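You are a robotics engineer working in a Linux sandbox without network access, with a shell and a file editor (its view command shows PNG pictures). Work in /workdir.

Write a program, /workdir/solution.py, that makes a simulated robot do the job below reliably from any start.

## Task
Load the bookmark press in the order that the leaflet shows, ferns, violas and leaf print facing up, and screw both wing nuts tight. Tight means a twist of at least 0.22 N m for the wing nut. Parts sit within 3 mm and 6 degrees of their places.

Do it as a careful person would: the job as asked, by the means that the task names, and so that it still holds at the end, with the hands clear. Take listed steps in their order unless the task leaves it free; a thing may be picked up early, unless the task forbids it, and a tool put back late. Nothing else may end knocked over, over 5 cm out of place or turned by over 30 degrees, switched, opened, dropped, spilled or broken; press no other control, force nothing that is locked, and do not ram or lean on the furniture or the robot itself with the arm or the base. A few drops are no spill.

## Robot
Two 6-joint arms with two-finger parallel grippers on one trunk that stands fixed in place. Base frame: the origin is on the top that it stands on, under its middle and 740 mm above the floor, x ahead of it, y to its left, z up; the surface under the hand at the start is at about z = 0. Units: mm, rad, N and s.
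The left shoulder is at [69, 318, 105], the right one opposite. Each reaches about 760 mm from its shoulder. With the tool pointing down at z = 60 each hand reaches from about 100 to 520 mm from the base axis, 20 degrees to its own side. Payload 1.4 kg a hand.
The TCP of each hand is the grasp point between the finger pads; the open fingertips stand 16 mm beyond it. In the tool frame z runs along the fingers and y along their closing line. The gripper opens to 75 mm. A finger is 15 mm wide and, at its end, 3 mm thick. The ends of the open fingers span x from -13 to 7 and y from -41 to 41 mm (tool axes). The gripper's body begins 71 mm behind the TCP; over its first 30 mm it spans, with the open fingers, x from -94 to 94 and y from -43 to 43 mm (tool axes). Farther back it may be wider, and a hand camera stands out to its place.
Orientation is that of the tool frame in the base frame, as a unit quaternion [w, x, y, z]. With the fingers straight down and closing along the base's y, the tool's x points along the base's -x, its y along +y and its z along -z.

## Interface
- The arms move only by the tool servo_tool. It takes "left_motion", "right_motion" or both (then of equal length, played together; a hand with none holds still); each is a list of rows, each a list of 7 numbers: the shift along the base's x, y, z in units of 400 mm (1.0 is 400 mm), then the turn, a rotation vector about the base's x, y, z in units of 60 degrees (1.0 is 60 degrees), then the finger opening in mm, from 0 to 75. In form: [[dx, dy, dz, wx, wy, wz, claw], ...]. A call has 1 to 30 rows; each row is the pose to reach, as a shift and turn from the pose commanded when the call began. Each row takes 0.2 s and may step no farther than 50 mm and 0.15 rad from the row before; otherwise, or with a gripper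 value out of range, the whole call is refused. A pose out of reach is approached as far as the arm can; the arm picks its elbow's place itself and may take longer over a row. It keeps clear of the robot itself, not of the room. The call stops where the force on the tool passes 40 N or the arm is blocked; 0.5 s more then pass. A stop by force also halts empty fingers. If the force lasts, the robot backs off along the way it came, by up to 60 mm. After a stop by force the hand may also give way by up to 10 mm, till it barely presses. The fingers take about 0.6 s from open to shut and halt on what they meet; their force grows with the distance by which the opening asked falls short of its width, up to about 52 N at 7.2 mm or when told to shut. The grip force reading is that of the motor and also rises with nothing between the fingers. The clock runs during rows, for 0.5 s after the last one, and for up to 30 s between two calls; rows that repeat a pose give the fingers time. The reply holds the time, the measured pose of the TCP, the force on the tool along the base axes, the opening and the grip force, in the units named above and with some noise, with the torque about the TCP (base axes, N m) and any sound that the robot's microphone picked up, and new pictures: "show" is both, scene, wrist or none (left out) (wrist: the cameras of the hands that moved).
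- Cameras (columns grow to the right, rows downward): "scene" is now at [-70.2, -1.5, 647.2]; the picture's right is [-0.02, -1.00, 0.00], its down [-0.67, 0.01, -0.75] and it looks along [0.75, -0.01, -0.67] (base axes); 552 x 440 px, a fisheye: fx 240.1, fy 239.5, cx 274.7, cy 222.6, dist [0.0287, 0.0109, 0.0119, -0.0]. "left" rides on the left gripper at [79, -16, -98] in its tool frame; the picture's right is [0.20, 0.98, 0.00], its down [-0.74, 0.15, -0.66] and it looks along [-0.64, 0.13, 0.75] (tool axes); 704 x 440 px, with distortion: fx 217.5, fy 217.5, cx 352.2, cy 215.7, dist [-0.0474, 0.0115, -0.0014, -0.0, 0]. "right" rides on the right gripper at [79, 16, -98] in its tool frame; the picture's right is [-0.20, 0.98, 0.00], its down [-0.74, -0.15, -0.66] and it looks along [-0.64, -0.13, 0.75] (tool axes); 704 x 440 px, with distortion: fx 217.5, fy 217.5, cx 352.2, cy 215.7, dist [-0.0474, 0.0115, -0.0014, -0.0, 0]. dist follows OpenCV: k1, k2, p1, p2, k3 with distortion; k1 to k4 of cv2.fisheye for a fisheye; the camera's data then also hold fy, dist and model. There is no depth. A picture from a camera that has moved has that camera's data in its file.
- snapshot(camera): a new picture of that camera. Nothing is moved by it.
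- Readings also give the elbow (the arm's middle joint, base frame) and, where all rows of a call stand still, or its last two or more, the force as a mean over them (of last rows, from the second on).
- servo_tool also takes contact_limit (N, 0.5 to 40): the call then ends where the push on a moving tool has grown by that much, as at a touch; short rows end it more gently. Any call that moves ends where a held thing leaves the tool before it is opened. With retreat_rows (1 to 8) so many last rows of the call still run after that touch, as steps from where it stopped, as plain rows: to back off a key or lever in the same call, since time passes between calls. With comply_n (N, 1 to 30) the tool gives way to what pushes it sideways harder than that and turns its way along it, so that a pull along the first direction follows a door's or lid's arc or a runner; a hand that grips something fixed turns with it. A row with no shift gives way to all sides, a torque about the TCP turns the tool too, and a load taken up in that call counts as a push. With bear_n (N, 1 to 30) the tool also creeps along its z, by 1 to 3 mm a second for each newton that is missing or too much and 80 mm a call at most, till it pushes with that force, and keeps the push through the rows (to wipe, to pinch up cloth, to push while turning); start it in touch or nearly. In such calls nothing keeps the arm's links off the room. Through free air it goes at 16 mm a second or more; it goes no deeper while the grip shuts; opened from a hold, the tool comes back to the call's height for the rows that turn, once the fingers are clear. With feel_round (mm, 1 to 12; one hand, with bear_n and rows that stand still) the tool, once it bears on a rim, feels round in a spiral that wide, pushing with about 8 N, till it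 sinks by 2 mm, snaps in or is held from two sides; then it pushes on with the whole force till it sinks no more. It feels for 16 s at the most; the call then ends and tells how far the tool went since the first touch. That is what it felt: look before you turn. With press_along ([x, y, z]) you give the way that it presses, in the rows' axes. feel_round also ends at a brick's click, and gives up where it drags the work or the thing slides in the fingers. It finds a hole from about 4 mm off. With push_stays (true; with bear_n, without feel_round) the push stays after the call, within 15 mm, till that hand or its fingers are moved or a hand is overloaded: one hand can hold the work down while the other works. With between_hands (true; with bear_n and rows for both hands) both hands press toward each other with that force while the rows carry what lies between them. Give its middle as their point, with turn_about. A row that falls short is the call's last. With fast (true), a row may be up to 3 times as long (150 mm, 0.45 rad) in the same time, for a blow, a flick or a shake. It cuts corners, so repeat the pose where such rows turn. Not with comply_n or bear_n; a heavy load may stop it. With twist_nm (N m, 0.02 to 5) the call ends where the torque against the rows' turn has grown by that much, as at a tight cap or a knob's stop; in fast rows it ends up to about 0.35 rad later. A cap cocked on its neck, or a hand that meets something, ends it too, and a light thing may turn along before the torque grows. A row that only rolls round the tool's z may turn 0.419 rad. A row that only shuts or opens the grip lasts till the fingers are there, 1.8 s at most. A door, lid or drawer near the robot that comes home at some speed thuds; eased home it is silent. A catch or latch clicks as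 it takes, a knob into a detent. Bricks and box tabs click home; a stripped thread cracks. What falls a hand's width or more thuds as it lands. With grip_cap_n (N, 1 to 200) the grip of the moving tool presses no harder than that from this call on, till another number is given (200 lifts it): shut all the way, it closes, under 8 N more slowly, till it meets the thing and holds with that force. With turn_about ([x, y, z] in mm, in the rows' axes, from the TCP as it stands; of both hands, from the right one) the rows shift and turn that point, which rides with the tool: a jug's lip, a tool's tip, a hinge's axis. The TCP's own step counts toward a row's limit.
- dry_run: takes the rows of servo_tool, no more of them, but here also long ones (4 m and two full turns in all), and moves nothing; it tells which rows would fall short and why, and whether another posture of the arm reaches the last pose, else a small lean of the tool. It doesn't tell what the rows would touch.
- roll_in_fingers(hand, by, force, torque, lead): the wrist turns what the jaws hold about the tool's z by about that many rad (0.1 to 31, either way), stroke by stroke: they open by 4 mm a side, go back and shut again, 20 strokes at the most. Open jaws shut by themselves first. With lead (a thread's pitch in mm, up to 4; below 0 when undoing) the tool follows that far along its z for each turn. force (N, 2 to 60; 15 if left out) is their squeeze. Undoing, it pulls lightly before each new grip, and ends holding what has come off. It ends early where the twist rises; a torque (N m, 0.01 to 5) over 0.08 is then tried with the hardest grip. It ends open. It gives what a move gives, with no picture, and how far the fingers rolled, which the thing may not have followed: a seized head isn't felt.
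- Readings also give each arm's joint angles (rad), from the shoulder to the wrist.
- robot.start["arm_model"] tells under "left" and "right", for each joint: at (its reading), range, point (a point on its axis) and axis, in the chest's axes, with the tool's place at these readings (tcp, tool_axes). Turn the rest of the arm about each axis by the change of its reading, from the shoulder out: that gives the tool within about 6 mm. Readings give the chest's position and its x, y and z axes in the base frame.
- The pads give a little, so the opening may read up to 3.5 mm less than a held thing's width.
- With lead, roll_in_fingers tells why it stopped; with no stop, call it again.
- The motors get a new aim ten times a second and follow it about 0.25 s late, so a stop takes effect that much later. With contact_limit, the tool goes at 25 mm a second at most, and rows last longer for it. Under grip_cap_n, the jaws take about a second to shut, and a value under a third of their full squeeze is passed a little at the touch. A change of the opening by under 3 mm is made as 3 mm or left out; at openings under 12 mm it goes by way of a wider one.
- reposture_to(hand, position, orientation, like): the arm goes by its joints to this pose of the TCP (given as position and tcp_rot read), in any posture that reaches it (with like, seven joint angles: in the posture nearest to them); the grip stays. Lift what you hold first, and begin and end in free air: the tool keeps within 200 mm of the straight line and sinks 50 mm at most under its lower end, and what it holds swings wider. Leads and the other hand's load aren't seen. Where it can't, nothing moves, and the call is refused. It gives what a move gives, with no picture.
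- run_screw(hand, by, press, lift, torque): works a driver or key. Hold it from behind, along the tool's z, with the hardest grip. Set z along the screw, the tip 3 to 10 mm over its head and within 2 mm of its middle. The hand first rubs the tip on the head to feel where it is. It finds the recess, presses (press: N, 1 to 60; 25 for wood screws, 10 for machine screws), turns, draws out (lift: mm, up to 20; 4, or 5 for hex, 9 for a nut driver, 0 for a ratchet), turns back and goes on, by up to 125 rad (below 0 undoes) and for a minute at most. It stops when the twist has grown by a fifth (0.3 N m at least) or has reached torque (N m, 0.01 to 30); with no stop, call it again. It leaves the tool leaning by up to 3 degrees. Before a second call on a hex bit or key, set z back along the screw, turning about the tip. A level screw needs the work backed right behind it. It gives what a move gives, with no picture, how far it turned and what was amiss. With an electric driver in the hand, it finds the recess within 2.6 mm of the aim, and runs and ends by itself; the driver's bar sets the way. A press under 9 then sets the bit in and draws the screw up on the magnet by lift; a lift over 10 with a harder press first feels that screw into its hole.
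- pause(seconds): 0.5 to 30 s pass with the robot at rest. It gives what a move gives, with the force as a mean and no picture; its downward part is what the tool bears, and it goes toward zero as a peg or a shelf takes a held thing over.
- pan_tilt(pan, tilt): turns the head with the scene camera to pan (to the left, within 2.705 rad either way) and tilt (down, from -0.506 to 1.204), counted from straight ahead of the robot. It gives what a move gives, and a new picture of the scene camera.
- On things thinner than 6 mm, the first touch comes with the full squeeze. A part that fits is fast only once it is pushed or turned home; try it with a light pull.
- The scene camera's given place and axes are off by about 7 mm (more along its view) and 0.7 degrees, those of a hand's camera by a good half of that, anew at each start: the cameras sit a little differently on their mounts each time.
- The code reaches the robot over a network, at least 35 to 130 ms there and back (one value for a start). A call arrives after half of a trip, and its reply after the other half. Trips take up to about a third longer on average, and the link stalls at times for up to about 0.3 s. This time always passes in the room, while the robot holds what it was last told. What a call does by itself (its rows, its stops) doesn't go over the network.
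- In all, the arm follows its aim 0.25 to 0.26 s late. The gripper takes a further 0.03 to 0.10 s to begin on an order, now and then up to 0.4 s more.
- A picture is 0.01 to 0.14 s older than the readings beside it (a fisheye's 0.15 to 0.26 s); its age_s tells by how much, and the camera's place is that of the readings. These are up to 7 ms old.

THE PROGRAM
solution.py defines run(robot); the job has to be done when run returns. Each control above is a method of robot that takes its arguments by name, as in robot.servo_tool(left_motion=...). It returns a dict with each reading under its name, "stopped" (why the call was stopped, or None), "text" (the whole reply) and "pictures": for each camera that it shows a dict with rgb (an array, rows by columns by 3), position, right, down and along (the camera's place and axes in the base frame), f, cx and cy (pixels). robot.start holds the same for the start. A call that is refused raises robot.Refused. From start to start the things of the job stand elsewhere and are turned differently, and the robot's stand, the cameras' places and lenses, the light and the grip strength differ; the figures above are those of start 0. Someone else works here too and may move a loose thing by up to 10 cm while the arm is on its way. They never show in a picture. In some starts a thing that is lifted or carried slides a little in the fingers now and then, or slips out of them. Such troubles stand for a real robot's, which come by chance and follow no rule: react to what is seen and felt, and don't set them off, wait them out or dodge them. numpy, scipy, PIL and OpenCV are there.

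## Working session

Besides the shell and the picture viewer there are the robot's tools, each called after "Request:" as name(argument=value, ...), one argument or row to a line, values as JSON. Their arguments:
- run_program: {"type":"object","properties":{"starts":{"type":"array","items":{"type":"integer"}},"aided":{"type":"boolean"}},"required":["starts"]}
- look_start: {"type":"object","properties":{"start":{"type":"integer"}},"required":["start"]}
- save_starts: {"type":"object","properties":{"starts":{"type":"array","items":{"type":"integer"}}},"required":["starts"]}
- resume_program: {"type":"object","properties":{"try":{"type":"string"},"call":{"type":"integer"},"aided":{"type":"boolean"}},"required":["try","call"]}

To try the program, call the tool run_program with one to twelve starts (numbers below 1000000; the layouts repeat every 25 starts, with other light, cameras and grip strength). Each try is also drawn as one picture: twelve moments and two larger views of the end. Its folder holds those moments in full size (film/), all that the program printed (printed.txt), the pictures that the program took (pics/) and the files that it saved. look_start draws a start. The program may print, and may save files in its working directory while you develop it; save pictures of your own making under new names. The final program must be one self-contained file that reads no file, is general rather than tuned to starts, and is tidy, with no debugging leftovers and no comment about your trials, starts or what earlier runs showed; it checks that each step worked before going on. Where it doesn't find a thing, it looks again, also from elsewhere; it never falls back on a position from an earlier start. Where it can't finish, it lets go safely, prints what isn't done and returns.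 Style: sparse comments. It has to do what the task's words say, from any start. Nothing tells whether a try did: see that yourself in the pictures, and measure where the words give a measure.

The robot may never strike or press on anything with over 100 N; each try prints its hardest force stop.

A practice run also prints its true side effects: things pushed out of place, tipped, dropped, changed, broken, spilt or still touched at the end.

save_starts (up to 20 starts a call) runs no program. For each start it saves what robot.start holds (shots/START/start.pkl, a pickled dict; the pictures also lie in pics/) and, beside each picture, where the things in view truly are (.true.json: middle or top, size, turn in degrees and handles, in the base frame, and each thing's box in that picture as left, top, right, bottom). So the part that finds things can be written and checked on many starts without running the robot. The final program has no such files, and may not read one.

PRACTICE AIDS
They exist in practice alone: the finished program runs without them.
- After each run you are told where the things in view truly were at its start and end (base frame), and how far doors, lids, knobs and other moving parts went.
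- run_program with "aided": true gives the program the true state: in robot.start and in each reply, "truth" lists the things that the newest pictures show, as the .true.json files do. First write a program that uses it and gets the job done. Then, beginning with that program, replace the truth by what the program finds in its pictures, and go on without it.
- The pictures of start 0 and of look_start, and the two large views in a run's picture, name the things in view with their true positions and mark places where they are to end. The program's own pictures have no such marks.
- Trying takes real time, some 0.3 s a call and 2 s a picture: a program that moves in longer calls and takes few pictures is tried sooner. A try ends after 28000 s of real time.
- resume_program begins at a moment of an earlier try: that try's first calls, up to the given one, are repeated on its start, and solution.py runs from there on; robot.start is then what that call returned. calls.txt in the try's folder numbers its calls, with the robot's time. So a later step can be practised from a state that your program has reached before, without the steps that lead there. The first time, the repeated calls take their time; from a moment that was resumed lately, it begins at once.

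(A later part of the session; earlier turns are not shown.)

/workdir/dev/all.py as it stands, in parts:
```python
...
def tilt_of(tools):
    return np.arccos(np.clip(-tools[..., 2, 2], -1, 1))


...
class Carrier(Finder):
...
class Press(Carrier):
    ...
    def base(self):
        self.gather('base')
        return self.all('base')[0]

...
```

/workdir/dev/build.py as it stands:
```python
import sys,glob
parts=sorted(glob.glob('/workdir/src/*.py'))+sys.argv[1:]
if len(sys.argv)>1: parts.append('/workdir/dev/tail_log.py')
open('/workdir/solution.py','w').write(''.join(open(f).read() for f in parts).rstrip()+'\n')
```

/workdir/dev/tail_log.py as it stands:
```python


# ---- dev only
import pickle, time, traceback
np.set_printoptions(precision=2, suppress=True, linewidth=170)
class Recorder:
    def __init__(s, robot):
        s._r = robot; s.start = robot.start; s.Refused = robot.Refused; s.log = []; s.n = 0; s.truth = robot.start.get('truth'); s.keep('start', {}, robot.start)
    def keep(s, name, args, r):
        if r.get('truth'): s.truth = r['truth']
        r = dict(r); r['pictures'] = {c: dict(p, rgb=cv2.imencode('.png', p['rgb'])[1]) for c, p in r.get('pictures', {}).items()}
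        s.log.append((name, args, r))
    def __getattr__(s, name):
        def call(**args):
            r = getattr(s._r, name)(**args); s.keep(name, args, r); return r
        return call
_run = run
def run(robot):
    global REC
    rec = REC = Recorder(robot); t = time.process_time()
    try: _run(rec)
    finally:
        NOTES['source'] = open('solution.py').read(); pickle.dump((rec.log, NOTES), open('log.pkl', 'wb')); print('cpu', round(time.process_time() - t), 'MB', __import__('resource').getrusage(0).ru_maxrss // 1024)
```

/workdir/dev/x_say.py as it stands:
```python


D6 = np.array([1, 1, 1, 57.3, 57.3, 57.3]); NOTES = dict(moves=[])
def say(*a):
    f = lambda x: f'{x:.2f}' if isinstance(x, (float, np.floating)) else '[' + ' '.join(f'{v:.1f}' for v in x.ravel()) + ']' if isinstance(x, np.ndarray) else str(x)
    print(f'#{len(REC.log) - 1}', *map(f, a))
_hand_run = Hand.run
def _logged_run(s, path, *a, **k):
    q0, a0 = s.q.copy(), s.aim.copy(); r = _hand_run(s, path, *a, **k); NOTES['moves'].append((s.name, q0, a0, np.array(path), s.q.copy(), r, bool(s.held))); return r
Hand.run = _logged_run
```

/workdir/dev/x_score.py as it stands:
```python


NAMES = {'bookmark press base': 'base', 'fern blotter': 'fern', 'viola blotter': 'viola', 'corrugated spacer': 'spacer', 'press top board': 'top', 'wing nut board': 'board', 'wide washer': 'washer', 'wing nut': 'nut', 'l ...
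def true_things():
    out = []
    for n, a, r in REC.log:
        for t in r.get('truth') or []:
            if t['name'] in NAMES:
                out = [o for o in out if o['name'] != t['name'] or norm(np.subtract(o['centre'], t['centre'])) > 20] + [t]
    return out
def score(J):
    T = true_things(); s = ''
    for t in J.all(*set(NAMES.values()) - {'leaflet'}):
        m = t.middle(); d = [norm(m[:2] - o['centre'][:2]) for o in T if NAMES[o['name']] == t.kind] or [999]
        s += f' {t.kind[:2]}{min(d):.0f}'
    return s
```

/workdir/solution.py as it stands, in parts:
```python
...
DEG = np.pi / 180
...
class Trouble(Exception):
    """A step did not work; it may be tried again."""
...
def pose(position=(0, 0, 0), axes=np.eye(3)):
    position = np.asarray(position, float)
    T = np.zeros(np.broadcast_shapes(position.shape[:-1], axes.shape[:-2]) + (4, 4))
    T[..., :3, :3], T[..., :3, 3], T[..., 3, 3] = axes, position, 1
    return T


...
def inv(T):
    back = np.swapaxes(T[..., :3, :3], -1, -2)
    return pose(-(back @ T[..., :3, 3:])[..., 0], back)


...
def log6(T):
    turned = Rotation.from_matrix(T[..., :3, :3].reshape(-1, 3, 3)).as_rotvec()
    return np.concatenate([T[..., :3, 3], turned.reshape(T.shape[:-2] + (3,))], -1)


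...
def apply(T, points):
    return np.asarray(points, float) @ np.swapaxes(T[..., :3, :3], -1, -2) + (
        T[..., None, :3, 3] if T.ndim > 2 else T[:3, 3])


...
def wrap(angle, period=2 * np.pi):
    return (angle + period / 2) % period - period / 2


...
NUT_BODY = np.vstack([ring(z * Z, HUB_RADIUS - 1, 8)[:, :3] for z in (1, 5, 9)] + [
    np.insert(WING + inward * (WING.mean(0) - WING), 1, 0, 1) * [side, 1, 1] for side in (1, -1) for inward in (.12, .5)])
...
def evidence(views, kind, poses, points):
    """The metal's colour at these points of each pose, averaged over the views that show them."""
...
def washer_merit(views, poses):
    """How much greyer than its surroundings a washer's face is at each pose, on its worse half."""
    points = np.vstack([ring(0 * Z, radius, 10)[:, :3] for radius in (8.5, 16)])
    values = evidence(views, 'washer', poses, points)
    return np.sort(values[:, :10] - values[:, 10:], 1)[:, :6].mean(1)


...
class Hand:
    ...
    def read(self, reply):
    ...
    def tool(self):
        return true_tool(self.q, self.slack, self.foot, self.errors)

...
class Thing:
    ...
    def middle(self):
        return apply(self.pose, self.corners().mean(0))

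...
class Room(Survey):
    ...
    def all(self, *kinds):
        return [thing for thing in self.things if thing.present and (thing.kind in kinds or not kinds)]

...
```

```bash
        """Takes it that the press may have shifted a little, and adds a layer to its model."""
        base = self.renew(self.base, self.base.pose, standing(2, 1))
        if layer:
            base.top, base.print = base.top + THICKNESS[layer], layer
        base.model, base.boxes = press_edges(base.top, tuple(self.nuts)), press_boxes(base.top, self.nuts)

    def sweep(self, hand, frame, side):
        """Length and clockwise end of the widest range through which the hand can turn a nut on this stud."""
        yaws = np.arange(72) * 5 * DEG
        tools = frame @ level(side * STUD_X, 0, 47, yaws) @ wing_grip()
        good = np.isfinite(strain(hand, tools, (0, 25))) & (joint_room(hand.pressing(tools, 30)) > 0)
        good[good] = self.clearance(hand, hand.joints(tools[good]), 58, self.all('base', *LAYERS)) > 6
        runs = [np.argmin(np.r_[np.roll(good, -k), False]) - 1 for k in range(len(yaws))]
        length = max(runs) * 5 * DEG
        return length, yaws[np.argmax(runs)] + max(length - SWEEP, 0) / 2

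    def turners(self, frame, side, spare=0.):
        return [hand for hand in self.hands if self.sweep(hand, frame, side)[0] >= SWEEP + spare - .01]

    def move_press(self, poses, costs):
        goals = Goals(poses, costs, (0, 14), 20 * DEG, self.hands)
        hand = self.fetch('base', lambda: goals)
        self.set_down(hand, self.goal_for(hand, goals))

    def place_press(self):
        """Moves the press a little if it stands where no hand can turn one of the nuts."""
        for _ in range(3):
            base = self.base
            if all(self.turners(base.pose, side) for side in (1, -1)):
                return
            moves = self.random.normal(size=(3000, 3)) * self.random.uniform(.2, 1, (3000, 1)) * [80, 80, .7]
            poses = level(*(base.pose[:2, 3] + moves[:, :2]).T, .3, yaw_of(base.pose) + moves[:, 2])
            room = self.elbow_room(base, poses)
            costs = norm(moves / [20, 20, .2]) + np.maximum(25 - room, 0) / 8
            good = (k for k in np.argsort(costs)[::2] if room[k] > 8
                    and all(self.turners(poses[k], side, 15 * DEG) for side in (1, -1)))
            good = list(itertools.islice(good, 12))
            if good:
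                self.origin = base.pose if self.origin is None else self.origin
                self.move_press(poses[good], costs[good])
        raise Trouble('the press cannot be brought within reach')

    def return_press(self):
        if self.origin is not None:
            moved = log6(inv(self.origin) @ self.base.pose)
            if norm(moved[:2]) > 42 or abs(wrap(moved[5], np.pi)) > 25 * DEG:
                flip = np.pi * (abs(moved[5]) > np.pi / 2)
                poses = self.origin @ level(*grid((0, -15, 15), (0, -15, 15), (.3,), (flip, flip - .15, flip + .15)))
                good = self.elbow_room(self.base, poses) > 3
                if good.any():
                    self.move_press(poses[good], norm(poses[good, :2, 3] - self.origin[:2, 3]) / 10)

    def over_studs(self, kind, side=0):
        """The poses in which a thing's holes meet the tops of the studs."""
        base, hands, tilt = self.base, self.hands, 28 * DEG
        if kind == 'nut':
            hands = self.turners(base.pose, side)[:1]
            if not hands:
                raise Trouble('no hand can turn the nut')
            yaws, tilt = np.array([self.sweep(hands[0], base.pose, side)[1] + np.pi]), 3 * DEG
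            yaws = yaws + [0, np.pi]
        else:
            yaws = np.arange(0, 2 * np.pi, np.pi if kind in LAYERS else 15 * DEG)
        poses = base.pose @ level(side * STUD_X, 0, STUD_TOP - holes_of(kind)[0, 2], yaws)
        return Goals(poses, 0 * yaws, (base.top + 4 - STUD_TOP if kind in LAYERS else -6, 14), tilt, hands)

    def view_press(self, hand, over):
        """Looks at the studs past the held thing, from close to where it is to go."""
        base = self.base
        moves = shift(*grid((-30, 0, 30), (-70, -50, -35, 35, 50, 70), (15, 28)))
        tools = base.pose @ moves @ inv(base.pose) @ over
        q = hand.joints(tools)
        marks = apply(base.pose, [(x, 0, z) for x in (-STUD_X, STUD_X) for z in (base.top + 3, STUD_TOP)]
                      + [(x, y, base.top) for x in (-100, -40, 40, 100) for y in (-25, 25)])
        merit = self.in_sight(hand, tools, marks) @ np.r_[[2] * 4, [1] * 8] - norm(moves[:, :3, 3]) / 30
        merit -= 99 * ((joint_room(q) < .02) | (self.clearance(hand, q, hand.gap, loaded=True) < 8))
        self.travel(hand, tools[np.argmax(merit)], [over])
        view = self.inspect(hand)
        self.confirm(view, base)
        return view is hand.last_view and norm(log6(inv(base.pose) @ self.base.pose) * [1, 1, 1, 80, 80, 80]) < 8

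    def thread_on(self, kind, side=0):
        """Fetches a thing and brings its holes a little way down over the studs."""
        goals, holes = partial(self.over_studs, kind, side), holes_of(kind)
        hand = self.fetch(kind, goals)
        for _ in range(5):
            goal = inv(self.base.pose) @ self.goal_for(hand, goals())
            if not self.view_press(hand, self.base.pose @ goal @ inv(hand.grasp)):
                continue
            over = self.base.pose @ goal @ inv(hand.grasp)
            hand.creep(over, APPROACH, apply(hand.grasp, holes), early=3)
            hand.nudge(((over - hand.tool())[2, 3] - (5 if kind == 'nut' else 6.5)) * Z, 2.)
            self.inspect(hand)
            sunk = STUD_TOP - apply(inv(self.base.pose) @ hand.tool() @ hand.grasp, holes)[:, 2].max()
            if sunk > (1.5 if kind == 'nut' else 3):
                return hand
            hand.nudge(20 * Z)
            self.touched()
        raise Trouble(f'the {kind} does not go onto the studs')

    def drop_on(self, hand, height):
        """Lets the held thing slide down the studs and checks that it lies at this height."""
        held = inv(self.base.pose) @ hand.tool() @ hand.grasp
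        turned = yaw_of(held) if hand.held.kind == 'washer' else np.pi * (held[0, 0] < 0)
        place = self.base.pose @ level(STUD_X * round(held[0, 3] / STUD_X), 0, height, turned)
        thing = self.add(hand.held.at(place, spread_of(1, 2, 1.5, .7, .7)))
        self.let_go(hand)
        self.touched()
        thing = self.confirm(self.look(hand), thing)
        off = apply(thing.pose, holes_of(thing.kind))[:, None] - apply(place, holes_of(thing.kind))
        if norm(off).min(1).max() > 3:
            raise Trouble(f'the {thing.kind} does not lie in its place')
        thing.present = False
        self.loose[thing.kind] -= 1

    def lay(self, kind):
        hand = self.thread_on(kind)
        low = np.vstack([grid((-6, 6), (-25, 25), (TIP,)).T, apply(hand.grasp, holes_of(kind))])
        hand.nudge((self.base.top + 2.5 - apply(inv(self.base.pose) @ hand.tool(), low)[:, 2].min()) * Z, 6.)
        self.drop_on(hand, self.base.top + THICKNESS[kind])
        self.touched(kind)

    def add_washer(self, side):
        self.drop_on(self.thread_on('washer', side), self.base.top + WASHER_THICK)

    def nut_tool(self, side, height, yaw):
        return self.base.pose @ level(side * STUD_X, 0, height, yaw) @ wing_grip()

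    def start_nut(self, side):
        """Sets a nut on the stud and gives it its first half turn."""
        hand = self.thread_on('nut', side)
        nut = inv(self.base.pose) @ hand.tool() @ hand.grasp
        stud, shares = self.base.pose @ shift(side * STUD_X), np.linspace(0, 1, 30)
        turns = stud @ level(0, 0, -1.6 * shares, -np.pi * shares) @ inv(stud)
        hand.run(hand.paced(hand.joints(turns @ hand.aimed()), 20))
        hand.grip(58)
        hand.held, self.nuts[side] = None, (nut[2, 3] - PITCH / 2, yaw_of(nut))
        self.loose['nut'] -= 1

    def find_nut(self, hand, side):
        """Height and turn of the nut on this stud, or None if it is not there."""
        self.touched()
        view = self.look(hand)
        if not self.recognise(view, self.base):
            return None
        height, yaw = self.nuts[side]
        frame = self.base.pose @ shift(side * STUD_X)
        fits = [locate(view, nut_edges, frame @ level(0, 0, height, yaw + turned), spread_of(1, 1.5, 1, 1, 12))
                for turned in (0, -.5, .5)]
        merits = [fit.score + evidence([view], 'nut', fit.pose[None], NUT_BODY).mean() for fit in fits]
        nut = inv(frame) @ fits[np.argmax(merits)].pose
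        return (nut[2, 3], yaw_of(nut)) if max(merits) > .8 else None

    def stroke(self, hand, side, height, yaw, last, gently):
        """Grips the wings and turns them to the last yaw, bearing down so that the press stays put."""
        hand.grip(0, grip_cap_n=200)
        if abs(hand.gap - GRIPS['nut'].width) > 4:
            raise Trouble('the fingers missed the wings')
        yaws = np.linspace(yaw, last, int((yaw - last) / (5 * DEG if gently else .12)) + 2)
        tools = self.nut_tool(side, height - (yaw - yaws) * PITCH / (2 * np.pi), yaws)
        path, twists = hand.pressing(tools, 30 if gently else 16), []
        hand.run(np.linspace(hand.aim, path[0], 4)[1:], rest=0)
        if gently:
            for q in path[1:]:
                if not hand.run([q], rest=0, may_stop=True):
                    break
                twists.append(hand.torque[2])
                if twists[-1] > TIGHT:
                    break
        else:
            hand.run(path[1:], may_stop=True, twist_nm=.3)
        reached = yaw_of(inv(self.base.pose) @ hand.tool() @ inv(wing_grip()))
        hand.run(np.linspace(hand.aim, hand.joints(self.nut_tool(side, height, reached)), 4)[1:], rest=0)
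        hand.grip(58)
        self.nuts[side] = (height - wrap(yaw - reached - 1) * PITCH / (2 * np.pi) - .2, reached)
        return twists

    def screw(self, side):
        self.place_press()
        if side not in self.nuts:
            self.start_nut(side)
        hand, gently = self.turners(self.base.pose, side, -10 * DEG)[0], False
        last = self.sweep(hand, self.base.pose, side)[1]
        for _ in range(30):
            for looked in (False, True):
                height, yaw = self.nuts[side]
                yaw = last + .2 + (yaw - last - .2) % np.pi
                self.straddle(hand, side, height, yaw)
                if not looked:
                    found = self.find_nut(hand, side)
                    if not found:
                        raise Trouble('the nut is not on its stud')
                    self.nuts[side] = found
            gently = gently or height < self.base.top + WASHER_THICK + 1.5
            twists = self.stroke(hand, side, height, yaw, last, gently)
            if twists and twists[-1] > TIGHT and twists[-1] - ([0, 0] + twists)[-3] > .22:
                hand.glide(shift(z=24) @ hand.aimed(), hand.raised(hand.aimed(), 45))
                return
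        raise Trouble('the nut does not get tight')

    def straddle(self, hand, side, height, yaw):
        """Brings the open fingers to either side of the wings."""
        target, hand.opening = self.nut_tool(side, height, yaw), 58.
        now = inv(self.base.pose @ shift(side * STUD_X)) @ hand.aimed() @ inv(wing_grip())
        if norm(now[:2, 3]) > 6 or now[2, 3] > height + 8:
            self.travel(hand, hand.raised(target, 30), [target])
            hand.glide(shift(z=22) @ target, target, step=10.)
        else:
            turned = hand.joints(target)[5] - hand.aim[5]
            begin = yaw + wrap(yaw_of(now) - yaw - turned) + turned
            yaws = np.linspace(begin, yaw, int(abs(turned) / .13) + 2)
            hand.run(hand.joints(self.nut_tool(side, height, yaws[1:])))

    def recover(self):
        """Lifts the hands clear after trouble and sets down what they still hold."""
        for hand in self.hands:
            if hand.held:
                hand.grip(0, may_stop=True)
                if abs(hand.gap - GRIPS[hand.held.kind].width) > 4:
                    self.add(hand.held.at(hand.tool() @ hand.grasp, standing(10, 10))).present = False
                    hand.held = None
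            if self.free(hand, hand.aim) < 8:
                if not hand.held:
                    hand.grip(hand.gap + 16, may_stop=True)
                hand.glide(shift(z=14) @ hand.aimed(), hand.raised(hand.aimed(), 50), step=10., may_stop=True)
            if hand.held:
                self.lay_aside(hand)

    def attempt(self, step, tries=5):
        """Runs the step till it has worked; returns what went wrong if it never did."""
        for _ in range(tries):
            try:
                return step()
            except Trouble as trouble:
                last = trouble
            with suppress(Trouble):
                self.recover()
        return last

    def withdraw(self):
        for hand in self.hands:
            with suppress(Trouble):
                spots = self.parking(hand)
                if len(spots) and not hand.held:
                    self.drive(hand, spots[np.argmin(norm(spots - hand.q))])


def run(robot):
    press = Press(robot)
    steps = [('find the parts', press.take_stock), ('bring the press within reach', press.place_press)]
    steps += [(f'lay on the {kind}', partial(press.lay, kind)) for kind in LAYERS]
    steps += [('put on a washer', partial(press.add_washer, side)) for side in (1, -1)]
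    steps += [('screw a wing nut tight', partial(press.screw, side)) for side in (1, -1)]
    steps += [('put the press back', press.return_press)]
    for done, (_, step) in enumerate(steps):
        trouble = press.attempt(step)
        if trouble:
            print(f"Stopped because {trouble}. Not done: {', '.join(name for name, _ in steps[done:])}.")
            break
    else:
        print('The press is loaded and both wing nuts are tight.')
    press.withdraw()
EOF
cd dev && cat > p1.py <<'EOF'
"offline planning over the layouts with the true places"
from lib import *
exec(open('x_truth.py').read())
class R: pass
def full_truth(n):
    import os
    out={(t['name'],tuple(t['centre'])):t for t in all_truth(n)}
    if os.path.exists(f'truth{n}.json'): return json.load(open(f'truth{n}.json'))
    return list(out.values())
def job(n):
    r=R();r.start=pickle.load(open(f'../shots/{n}/start.pkl','rb'));J=Press(r);from_truth(J,full_truth(n),0)
    for t in J.all():
        if t.kind not in('leaflet','rest'): J.admit(t)
    for k in J.loose: J.loose[k]=len(J.all(k))
    for h in J.hands: h.calibrated=True
    return J
def describe(p):
    if p.thing.kind in THICKNESS:
        T=p.tool@shift(z=TIP);return f'{p.hand.name[0]}{p.cost:.0f}'+(f'(x{T[0,3]:.0f} z{T[2,3]:.0f} p{abs(T[0,2])*57:.0f} l{abs(T[1,2])*57:.0f})' if p.cost>7.5 else '')
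    return f'{p.hand.name[0]}{p.cost:.0f}'
def sim_fetch(J,kind,goals):
    s=''
    for _ in range(5):
        things=J.all(kind)
        d=sorted((p for t in things for p in J.plans(t,goals())),key=lambda p:p.cost)
        if d: d[0].thing.present=False;return s+describe(d[0]),d[0]
        d=sorted(filter(None,(J.detour(t,goals()) for t in things)),key=lambda p:p.cost)
        if d:
            d[0].thing.present=False;J.add(settled(d[0].thing,d[0].goal));s+=describe(d[0])+'>';continue
        for t in things:
            g=J.drags(t)
            if g: _,h,tool,stroke,length=g[0];s+=f'drag{length:.0f}/{tilt_of(t.pose@tool)/DEG:.0f}>';J.renew(t,pose(length*unit(stroke))@t.pose,t.spread);break
        else: break
    if things: things[0].present=False
    return s+'FAIL',None
if __name__=='__main__':
  for n in map(int,sys.argv[1:]) if sys.argv[1:] else range(25):
    J=job(n);t0=time.time();out=[]
    def mp(poses,costs):
        b=J.base;s,p=sim_fetch(J,'base',lambda:Goals(poses,costs,(0,14),20*DEG,J.hands))
        if p: m=log6(inv(b.pose)@p.goal);out.append(f'base {s} {norm(m[:2]):.0f}mm {m[5]/DEG:.0f}deg');J.add(settled(b,p.goal))
        else: b.present=True;out.append('base FAIL')
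    J.move_press=mp
    try: J.place_press()
    except Trouble as e: out.append(str(e))
    for k in LAYERS:
        if J.all(k): out.append(k[:2]+':'+sim_fetch(J,k,partial(J.over_studs,k))[0])
        J.touched(k)
    for k in('washer','nut'):
        for side in(1,-1):
            try:
                if J.all(k): out.append(k[:2]+':'+sim_fetch(J,k,partial(J.over_studs,k,side))[0])
            except Trouble as e: out.append(str(e))
    print(n,*out,f'{time.time()-t0:.0f}s',flush=True)
EOF
python3 p1.py
```

```text
0 fe:l4 sp:l3 vi:l3 sp:l7 to:l3 wa:l3 nu:l4>l4>l2 nu:l5>l2 4s
1 fe:l3 sp:l3 vi:l3 sp:l5 to:r5 wa:l4 wa:l3 nu:l5>l3 nu:l7>l2 4s
2 base r3 17mm 5deg fe:r3 sp:r2 vi:r3 sp:r3 to:r3 wa:r2 wa:r2 nu:r6>r2 nu:r6>r2 7s
3 base l5 59mm -8deg fe:l3 sp:l3 vi:l3 sp:l4 to:l3 wa:l3 wa:l4 nu:l4>r6>l4 nu:l6>l3 9s
4 fe:l5 sp:r3 vi:r4 sp:l5 to:r5 wa:r3 wa:r4 nu:r7>r2 nu:FAIL 4s
5 base l5 55mm -9deg fe:l3 sp:l2 vi:l3 sp:r3 to:l5 wa:l3 nu:l4>l6>l3 nu:l7>l3 11s
6 fe:l5 sp:l3 vi:l4 sp:l21(x-72 z-7 p23 l11) to:l3 wa:l3 wa:l4 nu:l4>l4>l2 nu:l7>l3 4s
7 base l3 10mm 0deg fe:l5 sp:l3 vi:l3 sp:l7 to:l3 wa:l3 wa:l3 nu:drag75/0>drag75/18>l6>l3 nu:FAIL 7s
8 fe:r3 sp:r3 vi:r3 sp:r4 to:r4 wa:r4 wa:r3 nu:r2>r4>r3 nu:r5>r2 6s
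9 base l3 14mm -2deg fe:l2 sp:l3 vi:l2 sp:l3 to:r5 wa:l2 wa:l3 nu:r6>l4 nu:drag75/0>l6>l2 7s
10 fe:r3 sp:r2 vi:r3 sp:r4 to:r8(x14 z-9 p0 l9) wa:r3 wa:r3 nu:drag75/0>r3>r3>r2 5s
11 fe:l6 sp:l3 vi:l4 sp:l9(x-72 z-6 p23 l0) to:l3 wa:l3 nu:l4>l4>l2 nu:l5>l3 3s
12 fe:l4 sp:l2 vi:l3 sp:l14(x14 z-7 p0 l12) to:l5 wa:l3 wa:l3 nu:l4>l4>l2 nu:l4>l2 5s
13 fe:l5 sp:l2 vi:l3 sp:l10(x0 z-8 p23 l5) to:l3 wa:l3 wa:l3 nu:l4>l4>l8>l3 nu:l9>l3 7s
14 base r3 11mm -8deg fe:r3 sp:r3 vi:r3 sp:r3 to:r4 wa:r3 wa:r2 nu:r3>r5>r2 nu:r9>r2 9s
15 fe:l3 sp:l3 vi:l3 sp:l3 to:l3 wa:l3 wa:l3 nu:drag75/0>l8>l2 nu:drag45/12>drag75/42>drag75/24>l2>l7>FAIL 8s
16 fe:l6 sp:l3 vi:l4 sp:l17(x-20 z-7 p18 l8) to:l4 wa:l3 wa:l3 nu:l3>l5>l2 nu:l6>l2 4s
17 base l3 9mm -2deg fe:l6 sp:l2 vi:l4 sp:l8(x-72 z-6 p23 l0) to:l3 wa:l3 wa:l3 nu:l6>l2 nu:FAIL 4s
18 fe:l8(x-48 z-6 p23 l0) sp:l3 vi:l5 sp:drag75/36>l8(x-48 z-7 p23 l3) to:l3 wa:l3 wa:l3 nu:l5>l3 nu:drag75/12>l6>l2 3s
19 base l5 39mm 32deg fe:l3 sp:l2 vi:l3 sp:l5 to:l3 wa:l3 wa:l3 nu:l5>l2 nu:l8>l2 8s
20 fe:l5 sp:l3 vi:l4 sp:l6 to:l3 wa:l3 wa:l4 nu:l2>l4>l2 nu:l6>l3 5s
21 base l5 38mm -19deg fe:l2 sp:l2 vi:l2 sp:r4 to:r5 wa:l4 nu:r5>l4 nu:r7>l5 11s
22 base r7 46mm 35deg fe:l3 sp:r3 vi:l3 sp:l3 to:r3 nu:r4>r6>r2 nu:drag75/12>drag75/0>drag75/6>drag75/0>drag75/6>FAIL 14s
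23 fe:l6 sp:l3 vi:l4 sp:drag75/30>l6 to:l3 wa:l3 wa:l4 nu:l4>l5>l2 4s
24 fe:l7 sp:l3 vi:l4 sp:drag75/36>l7 to:l3 wa:l3 wa:l4 nu:l3>l4>l2 nu:l7>l3 5s
```

```bash
cd /workdir && cat > dev/x_trace.py <<'EOF'


VERBOSE = False
def hook(cls, name, after=None, before=None):
    f = getattr(cls, name)
    def g(s, *a, **k):
        if before: before(s, *a, **k)
        r = f(s, *a, **k)
        if after: after(s, r, *a, **k)
        return r
    setattr(cls, name, g)
def note(*a):
    import io, contextlib
    b = io.StringIO()
    with contextlib.redirect_stdout(b): say(*a)
    NOTES.setdefault('lines', []).append(b.getvalue().rstrip())
    with open('trace.txt', 'a') as f: f.write(b.getvalue())
    if VERBOSE: print(b.getvalue().rstrip())
def loud(*a):
    note(*a)
    if not VERBOSE: say(*a)
_tinit = Trouble.__init__
def _ti(s, *a):
    _tinit(s, *a); import sys
    f = sys._getframe(1); names = []
    while f and len(names) < 5:
        if f.f_code.co_name not in ('g', '<genexpr>', '<lambda>'): names.append(f.f_code.co_name)
        f = f.f_back
    (note if 'view_of' in names or 'tour' in names or 'uncover' in names else loud)('TROUBLE', *a, '/'.join(names))
Trouble.__init__ = _ti
def _keep(s, *a, **k):
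    global J
    J = s
def _fit(v, t):
    f = v.fits.get(t); return 'none' if f is None else f'{f.score:.2f}/{f.share:.2f}/{v.astray.get(t, -1) if v.sightings else -1:.1f}'
hook(Finder, 'explore', lambda s, r: note('explored', len(s.overviews), score(s)), _keep)
hook(Finder, 'search', lambda s, r, lost, *a: note('found', lost.kind, r.middle()), lambda s, lost, *a: (note if lost.kind == 'nut' and not s.all('rest') else loud)('search', lost.kind))
hook(Finder, 'take_stock', lambda s, r: (note('stock', len(s.views), score(s)), [note('nut', n.pose[2, :3] * 57.3, apply(n.pose, 5 * Z), sum(n in v.sightings for v in s.views)) for n in s.all('nut')], NOTES.update(stock=[(t.kind, t.pose, t.spread) for t in s.all()], errors=[h.errors for h in s.hands])))
hook(Watch, 'tour', lambda s, r, h, *a: note('tour', h.name, h.calibrated, h.errors[:6] / DEG, h.errors[6:9]))
hook(Finder, 'recognise', lambda s, r, v, t: note('  see', t.kind, bool(r), _fit(v, t), '' if r is None or r is t else 'renewed ' + _fit(v, r), '%.2f' % evidence([v], 'nut', t.pose[None], NUT_BODY).mean() if t.kind == 'nut' else '%.2f' % washer_merit([v], t.pose[None])[0] if t.kind == 'washer' else ''))
hook(Carrier, 'pick_up', lambda s, r, p: note('picked', r, p.hand.gap), lambda s, p: note('pick', p.thing.kind, p.hand.name, p.cost, p.thing.middle(), tilt_of(p.thing.pose @ p.tool) / DEG, '->', p.goal[:3, 3], tilt_of(p.goal @ p.tool) / DEG))
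_inspect = Carrier.inspect
def _ins(s, h):
    g = h.grasp; v = _inspect(s, h); note('  held', v.held.score, log6(inv(g) @ h.grasp) * D6, h.gap, h.force); return v
Carrier.inspect = _ins
hook(Hand, 'creep', lambda s, r, T, *a, **k: note('  creep', r, (s.tool() - T)[2, 3]))
hook(Carrier, 'set_down', lambda s, r, h, g: note('set down', r.kind, r.pose[2, :3] * 57.3, (r.pose - g)[:3, 3]))
hook(Carrier, 'drag', lambda s, r, t: loud('drag', t.kind, r))
hook(Press, 'move_press', lambda s, r, *a: loud('moved press', log6(inv(s.origin) @ s.base.pose) * D6))
hook(Press, 'thread_on', lambda s, r, *a: note('threaded', log6(inv(s.base.pose) @ r.tool() @ r.grasp) * D6))
hook(Press, 'drop_on', lambda s, r, *a: note('dropped', log6(inv(s.base.pose) @ [t for t in s.things if t.kind != 'base'][-1].pose) * D6))
hook(Press, 'find_nut', lambda s, r, h, side: note('  nut', *((r[0], wrap(r[1] - s.nuts[side][1]) / DEG) if r else ['none']), _fit(h.last_view, s.base), log6(inv([t for t in s.things if t.kind == 'base'][-2].pose) @ s.base.pose) * D6, _nut_truth()))
def _nut_truth():
    return ' '.join(f"T{t['foot_top_z'][0]:.0f}/{t['tilt']}" for t in (REC.truth or []) if t['name'] == 'wing nut' and t['centre'][2] > 40)
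hook(Press, 'stroke', lambda s, r, h, side, z, yaw, last, gently: note('stroke', z, (yaw - last) / DEG, wrap(s.nuts[side][1] - last) / DEG, *[round(t * 100) for t in r]))
EOF
cat > dev/b.sh <<'EOF'
#!/bin/sh
cd /workdir && python3 dev/build.py dev/x_say.py dev/x_score.py dev/x_trace.py "$@" && python3 -c "import ast;ast.parse(open('solution.py').read())"
EOF
chmod +x dev/b.sh; dev/b.sh
```

```text
(no output)
```

Request:
run_program(
  starts=[1,2],
  aided=true,
)

```text
start 1: the program ran to its end; ended at 626 s after 361 calls; force stops 0; side effects: none; picture: runs/023_start1/film.png
truly, at the start (base frame, mm): bookmark press base middle [277.0, 88.0, 29.0], turned -87.0 degrees; fern blotter middle [329.0, 334.0, 18.0], turned 7.0 degrees; corrugated spacer middle [353.0, -92.0, 18.0], turned -18.0 degrees; viola blotter middle [340.0, 255.0, 18.0], turned 7.0 degrees; corrugated spacer middle [319.0, 413.0, 18.0], turned 7.0 degrees; press top board middle [394.0, -236.0, 9.0], turned -134.0 degrees; wide washer middle [380.0, 101.0, 19.0], turned -89.0 degrees; wide washer middle [381.0, 57.0, 19.0], turned -89.0 degrees; wing nut middle [205.0, 136.0, 9.0], turned -60.0 degrees; wing nut middle [199.0, -1.0, 9.0], turned -70.0 degrees; blotter rest middle [329.0, 334.0, 8.0], turned -83.0 degrees; press board rest middle [341.0, -130.0, 8.0], turned -108.0 degrees; wing nut board middle [381.0, 79.0, 10.0], turned -89.0 degrees; leaflet middle [624.0, 72.0, 133.0], turned -94.0 degrees; yard pilea middle [677.0, -495.0, 98.0], turned -162.0 degrees
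truly, at the end (base frame, mm): bookmark press base middle [318.0, 208.0, 25.0], turned 10.0 degrees; fern blotter middle [317.0, 216.0, 25.0], turned 9.0 degrees; corrugated spacer middle [319.0, 205.0, 25.0], turned 9.0 degrees; viola blotter middle [318.0, 208.0, 25.0], turned 9.0 degrees; corrugated spacer middle [318.0, 213.0, 25.0], turned 9.0 degrees; press top board middle [320.0, 197.0, 25.0], turned 9.0 degrees; wide washer middle [242.0, 170.0, 24.0], turned 10.0 degrees; wide washer middle [401.0, 189.0, 1.0], turned 12.0 degrees; wing nut middle [194.0, 192.0, 8.0], turned -179.0 degrees; wing nut middle [244.0, 158.0, 25.0], turned 10.0 degrees; press board rest middle [341.0, -130.0, 8.0], turned -108.0 degrees; wing nut board middle [411.0, 80.0, 10.0], turned -100.0 degrees; blotter rest middle [287.0, 414.0, 8.0], turned -68.0 degrees; leaflet middle [624.0, 72.0, 133.0], turned -94.0 degrees; yard pilea middle [677.0, -495.0, 98.0], turned -162.0 degrees
#29 search board
#54 TROUBLE the left arm was stopped: stopped in row 7 (left hand): the held thing left the tool; the commanded pose is now the measured one run/_logged_run/glide/pick_up/fetch
#55 search fern
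#261 TROUBLE the left arm was stopped: stopped in row 3 (left hand): the held thing left the tool; the commanded pose is now the measured one run/_logged_run/glide/pick_up/fetch
#264 search nut
#325 TROUBLE a move was refused: row 11 steps farther than a row can; nothing moved run/_logged_run/start_nut/screw/attempt
#328 TROUBLE the left arm was stopped: stopped in row 22 (left hand): the held thing left the tool; the commanded pose is now the measured one run/_logged_run/drive/travel/set_down
#328 search nut
#347 drag nut True
#347 drag nut False
#352 search nut
#357 drag nut True
#357 drag nut False
#357 drag nut False
#357 TROUBLE the nut cannot be taken fetch/thread_on/start_nut/screw/attempt
#358 drag nut False
#358 drag nut False
#358 TROUBLE the nut cannot be taken fetch/thread_on/start_nut/screw/attempt
#358 drag nut False
#358 drag nut False
#358 TROUBLE the nut cannot be taken fetch/thread_on/start_nut/screw/attempt
Stopped because the nut cannot be taken. Not done: screw a wing nut tight, screw a wing nut tight, put the press back.
cpu 101 MB 506

start 2: the program ran to its end; ended at 1215 s after 868 calls; force stops 0; side effects: none; picture: runs/023_start2/film.png
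truly, at the start (base frame, mm): bookmark press base middle [189.0, -216.0, 29.0], turned 103.0 degrees; fern blotter middle [245.0, 45.0, 18.0], turned 3.0 degrees; corrugated spacer middle [305.0, -417.0, 18.0], turned 32.0 degrees; viola blotter middle [248.0, -34.0, 18.0], turned 3.0 degrees; corrugated spacer middle [241.0, 125.0, 18.0], turned 3.0 degrees; press top board middle [348.0, -485.0, 22.0], turned 32.0 degrees; wide washer middle [316.0, -207.0, 19.0], turned -74.0 degrees; wide washer middle [328.0, -249.0, 19.0], turned -74.0 degrees; wing nut middle [447.0, -134.0, 9.0], turned -113.0 degrees; wing nut middle [459.0, -214.0, 9.0], turned -142.0 degrees; wing nut board middle [322.0, -228.0, 10.0], turned -74.0 degrees; press board rest middle [326.0, -451.0, 8.0], turned -58.0 degrees; leaflet middle [613.0, -171.0, 133.0], turned -90.0 degrees; yard pothos middle [687.0, 405.0, 87.0], turned -95.0 degrees; blotter rest middle [245.0, 45.0, 8.0], turned -87.0 degrees
truly, at the end (base frame, mm): bookmark press base middle [206.0, -211.0, 29.0], turned 107.0 degrees; fern blotter middle [206.0, -210.0, 20.0], turned 108.0 degrees; corrugated spacer middle [206.0, -211.0, 24.0], turned 108.0 degrees; viola blotter middle [206.0, -211.0, 28.0], turned 108.0 degrees; corrugated spacer middle [205.0, -211.0, 32.0], turned 108.0 degrees; press top board middle [205.0, -210.0, 40.0], turned 108.0 degrees; wide washer middle [181.0, -132.0, 47.0], turned -4.0 degrees; wide washer middle [230.0, -289.0, 47.0], turned -20.0 degrees; wing nut middle [230.0, -289.0, 58.0], turned -28.0 degrees; wing nut middle [181.0, -132.0, 58.0], turned 19.0 degrees; wing nut board middle [322.0, -228.0, 10.0], turned -74.0 degrees; blotter rest middle [245.0, 45.0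, 8.0], turned -87.0 degrees; press board rest middle [326.0, -451.0, 8.0], turned -58.0 degrees; leaflet middle [613.0, -171.0, 133.0], turned -90.0 degrees; yard pothos middle [687.0, 405.0, 87.0], turned -95.0 degrees
#68 moved press [0.2 -16.7 0.3 0.1 -0.1 8.5]
#625 TROUBLE the nut is not on its stud screw/attempt/run/run/<module>
#630 TROUBLE the nut is not on its stud screw/attempt/run/run/<module>
#645 TROUBLE the nut is not on its stud screw/attempt/run/run/<module>
#805 TROUBLE the nut is not on its stud screw/attempt/run/run/<module>
The press is loaded and both wing nuts are tight.
cpu 104 MB 534
```

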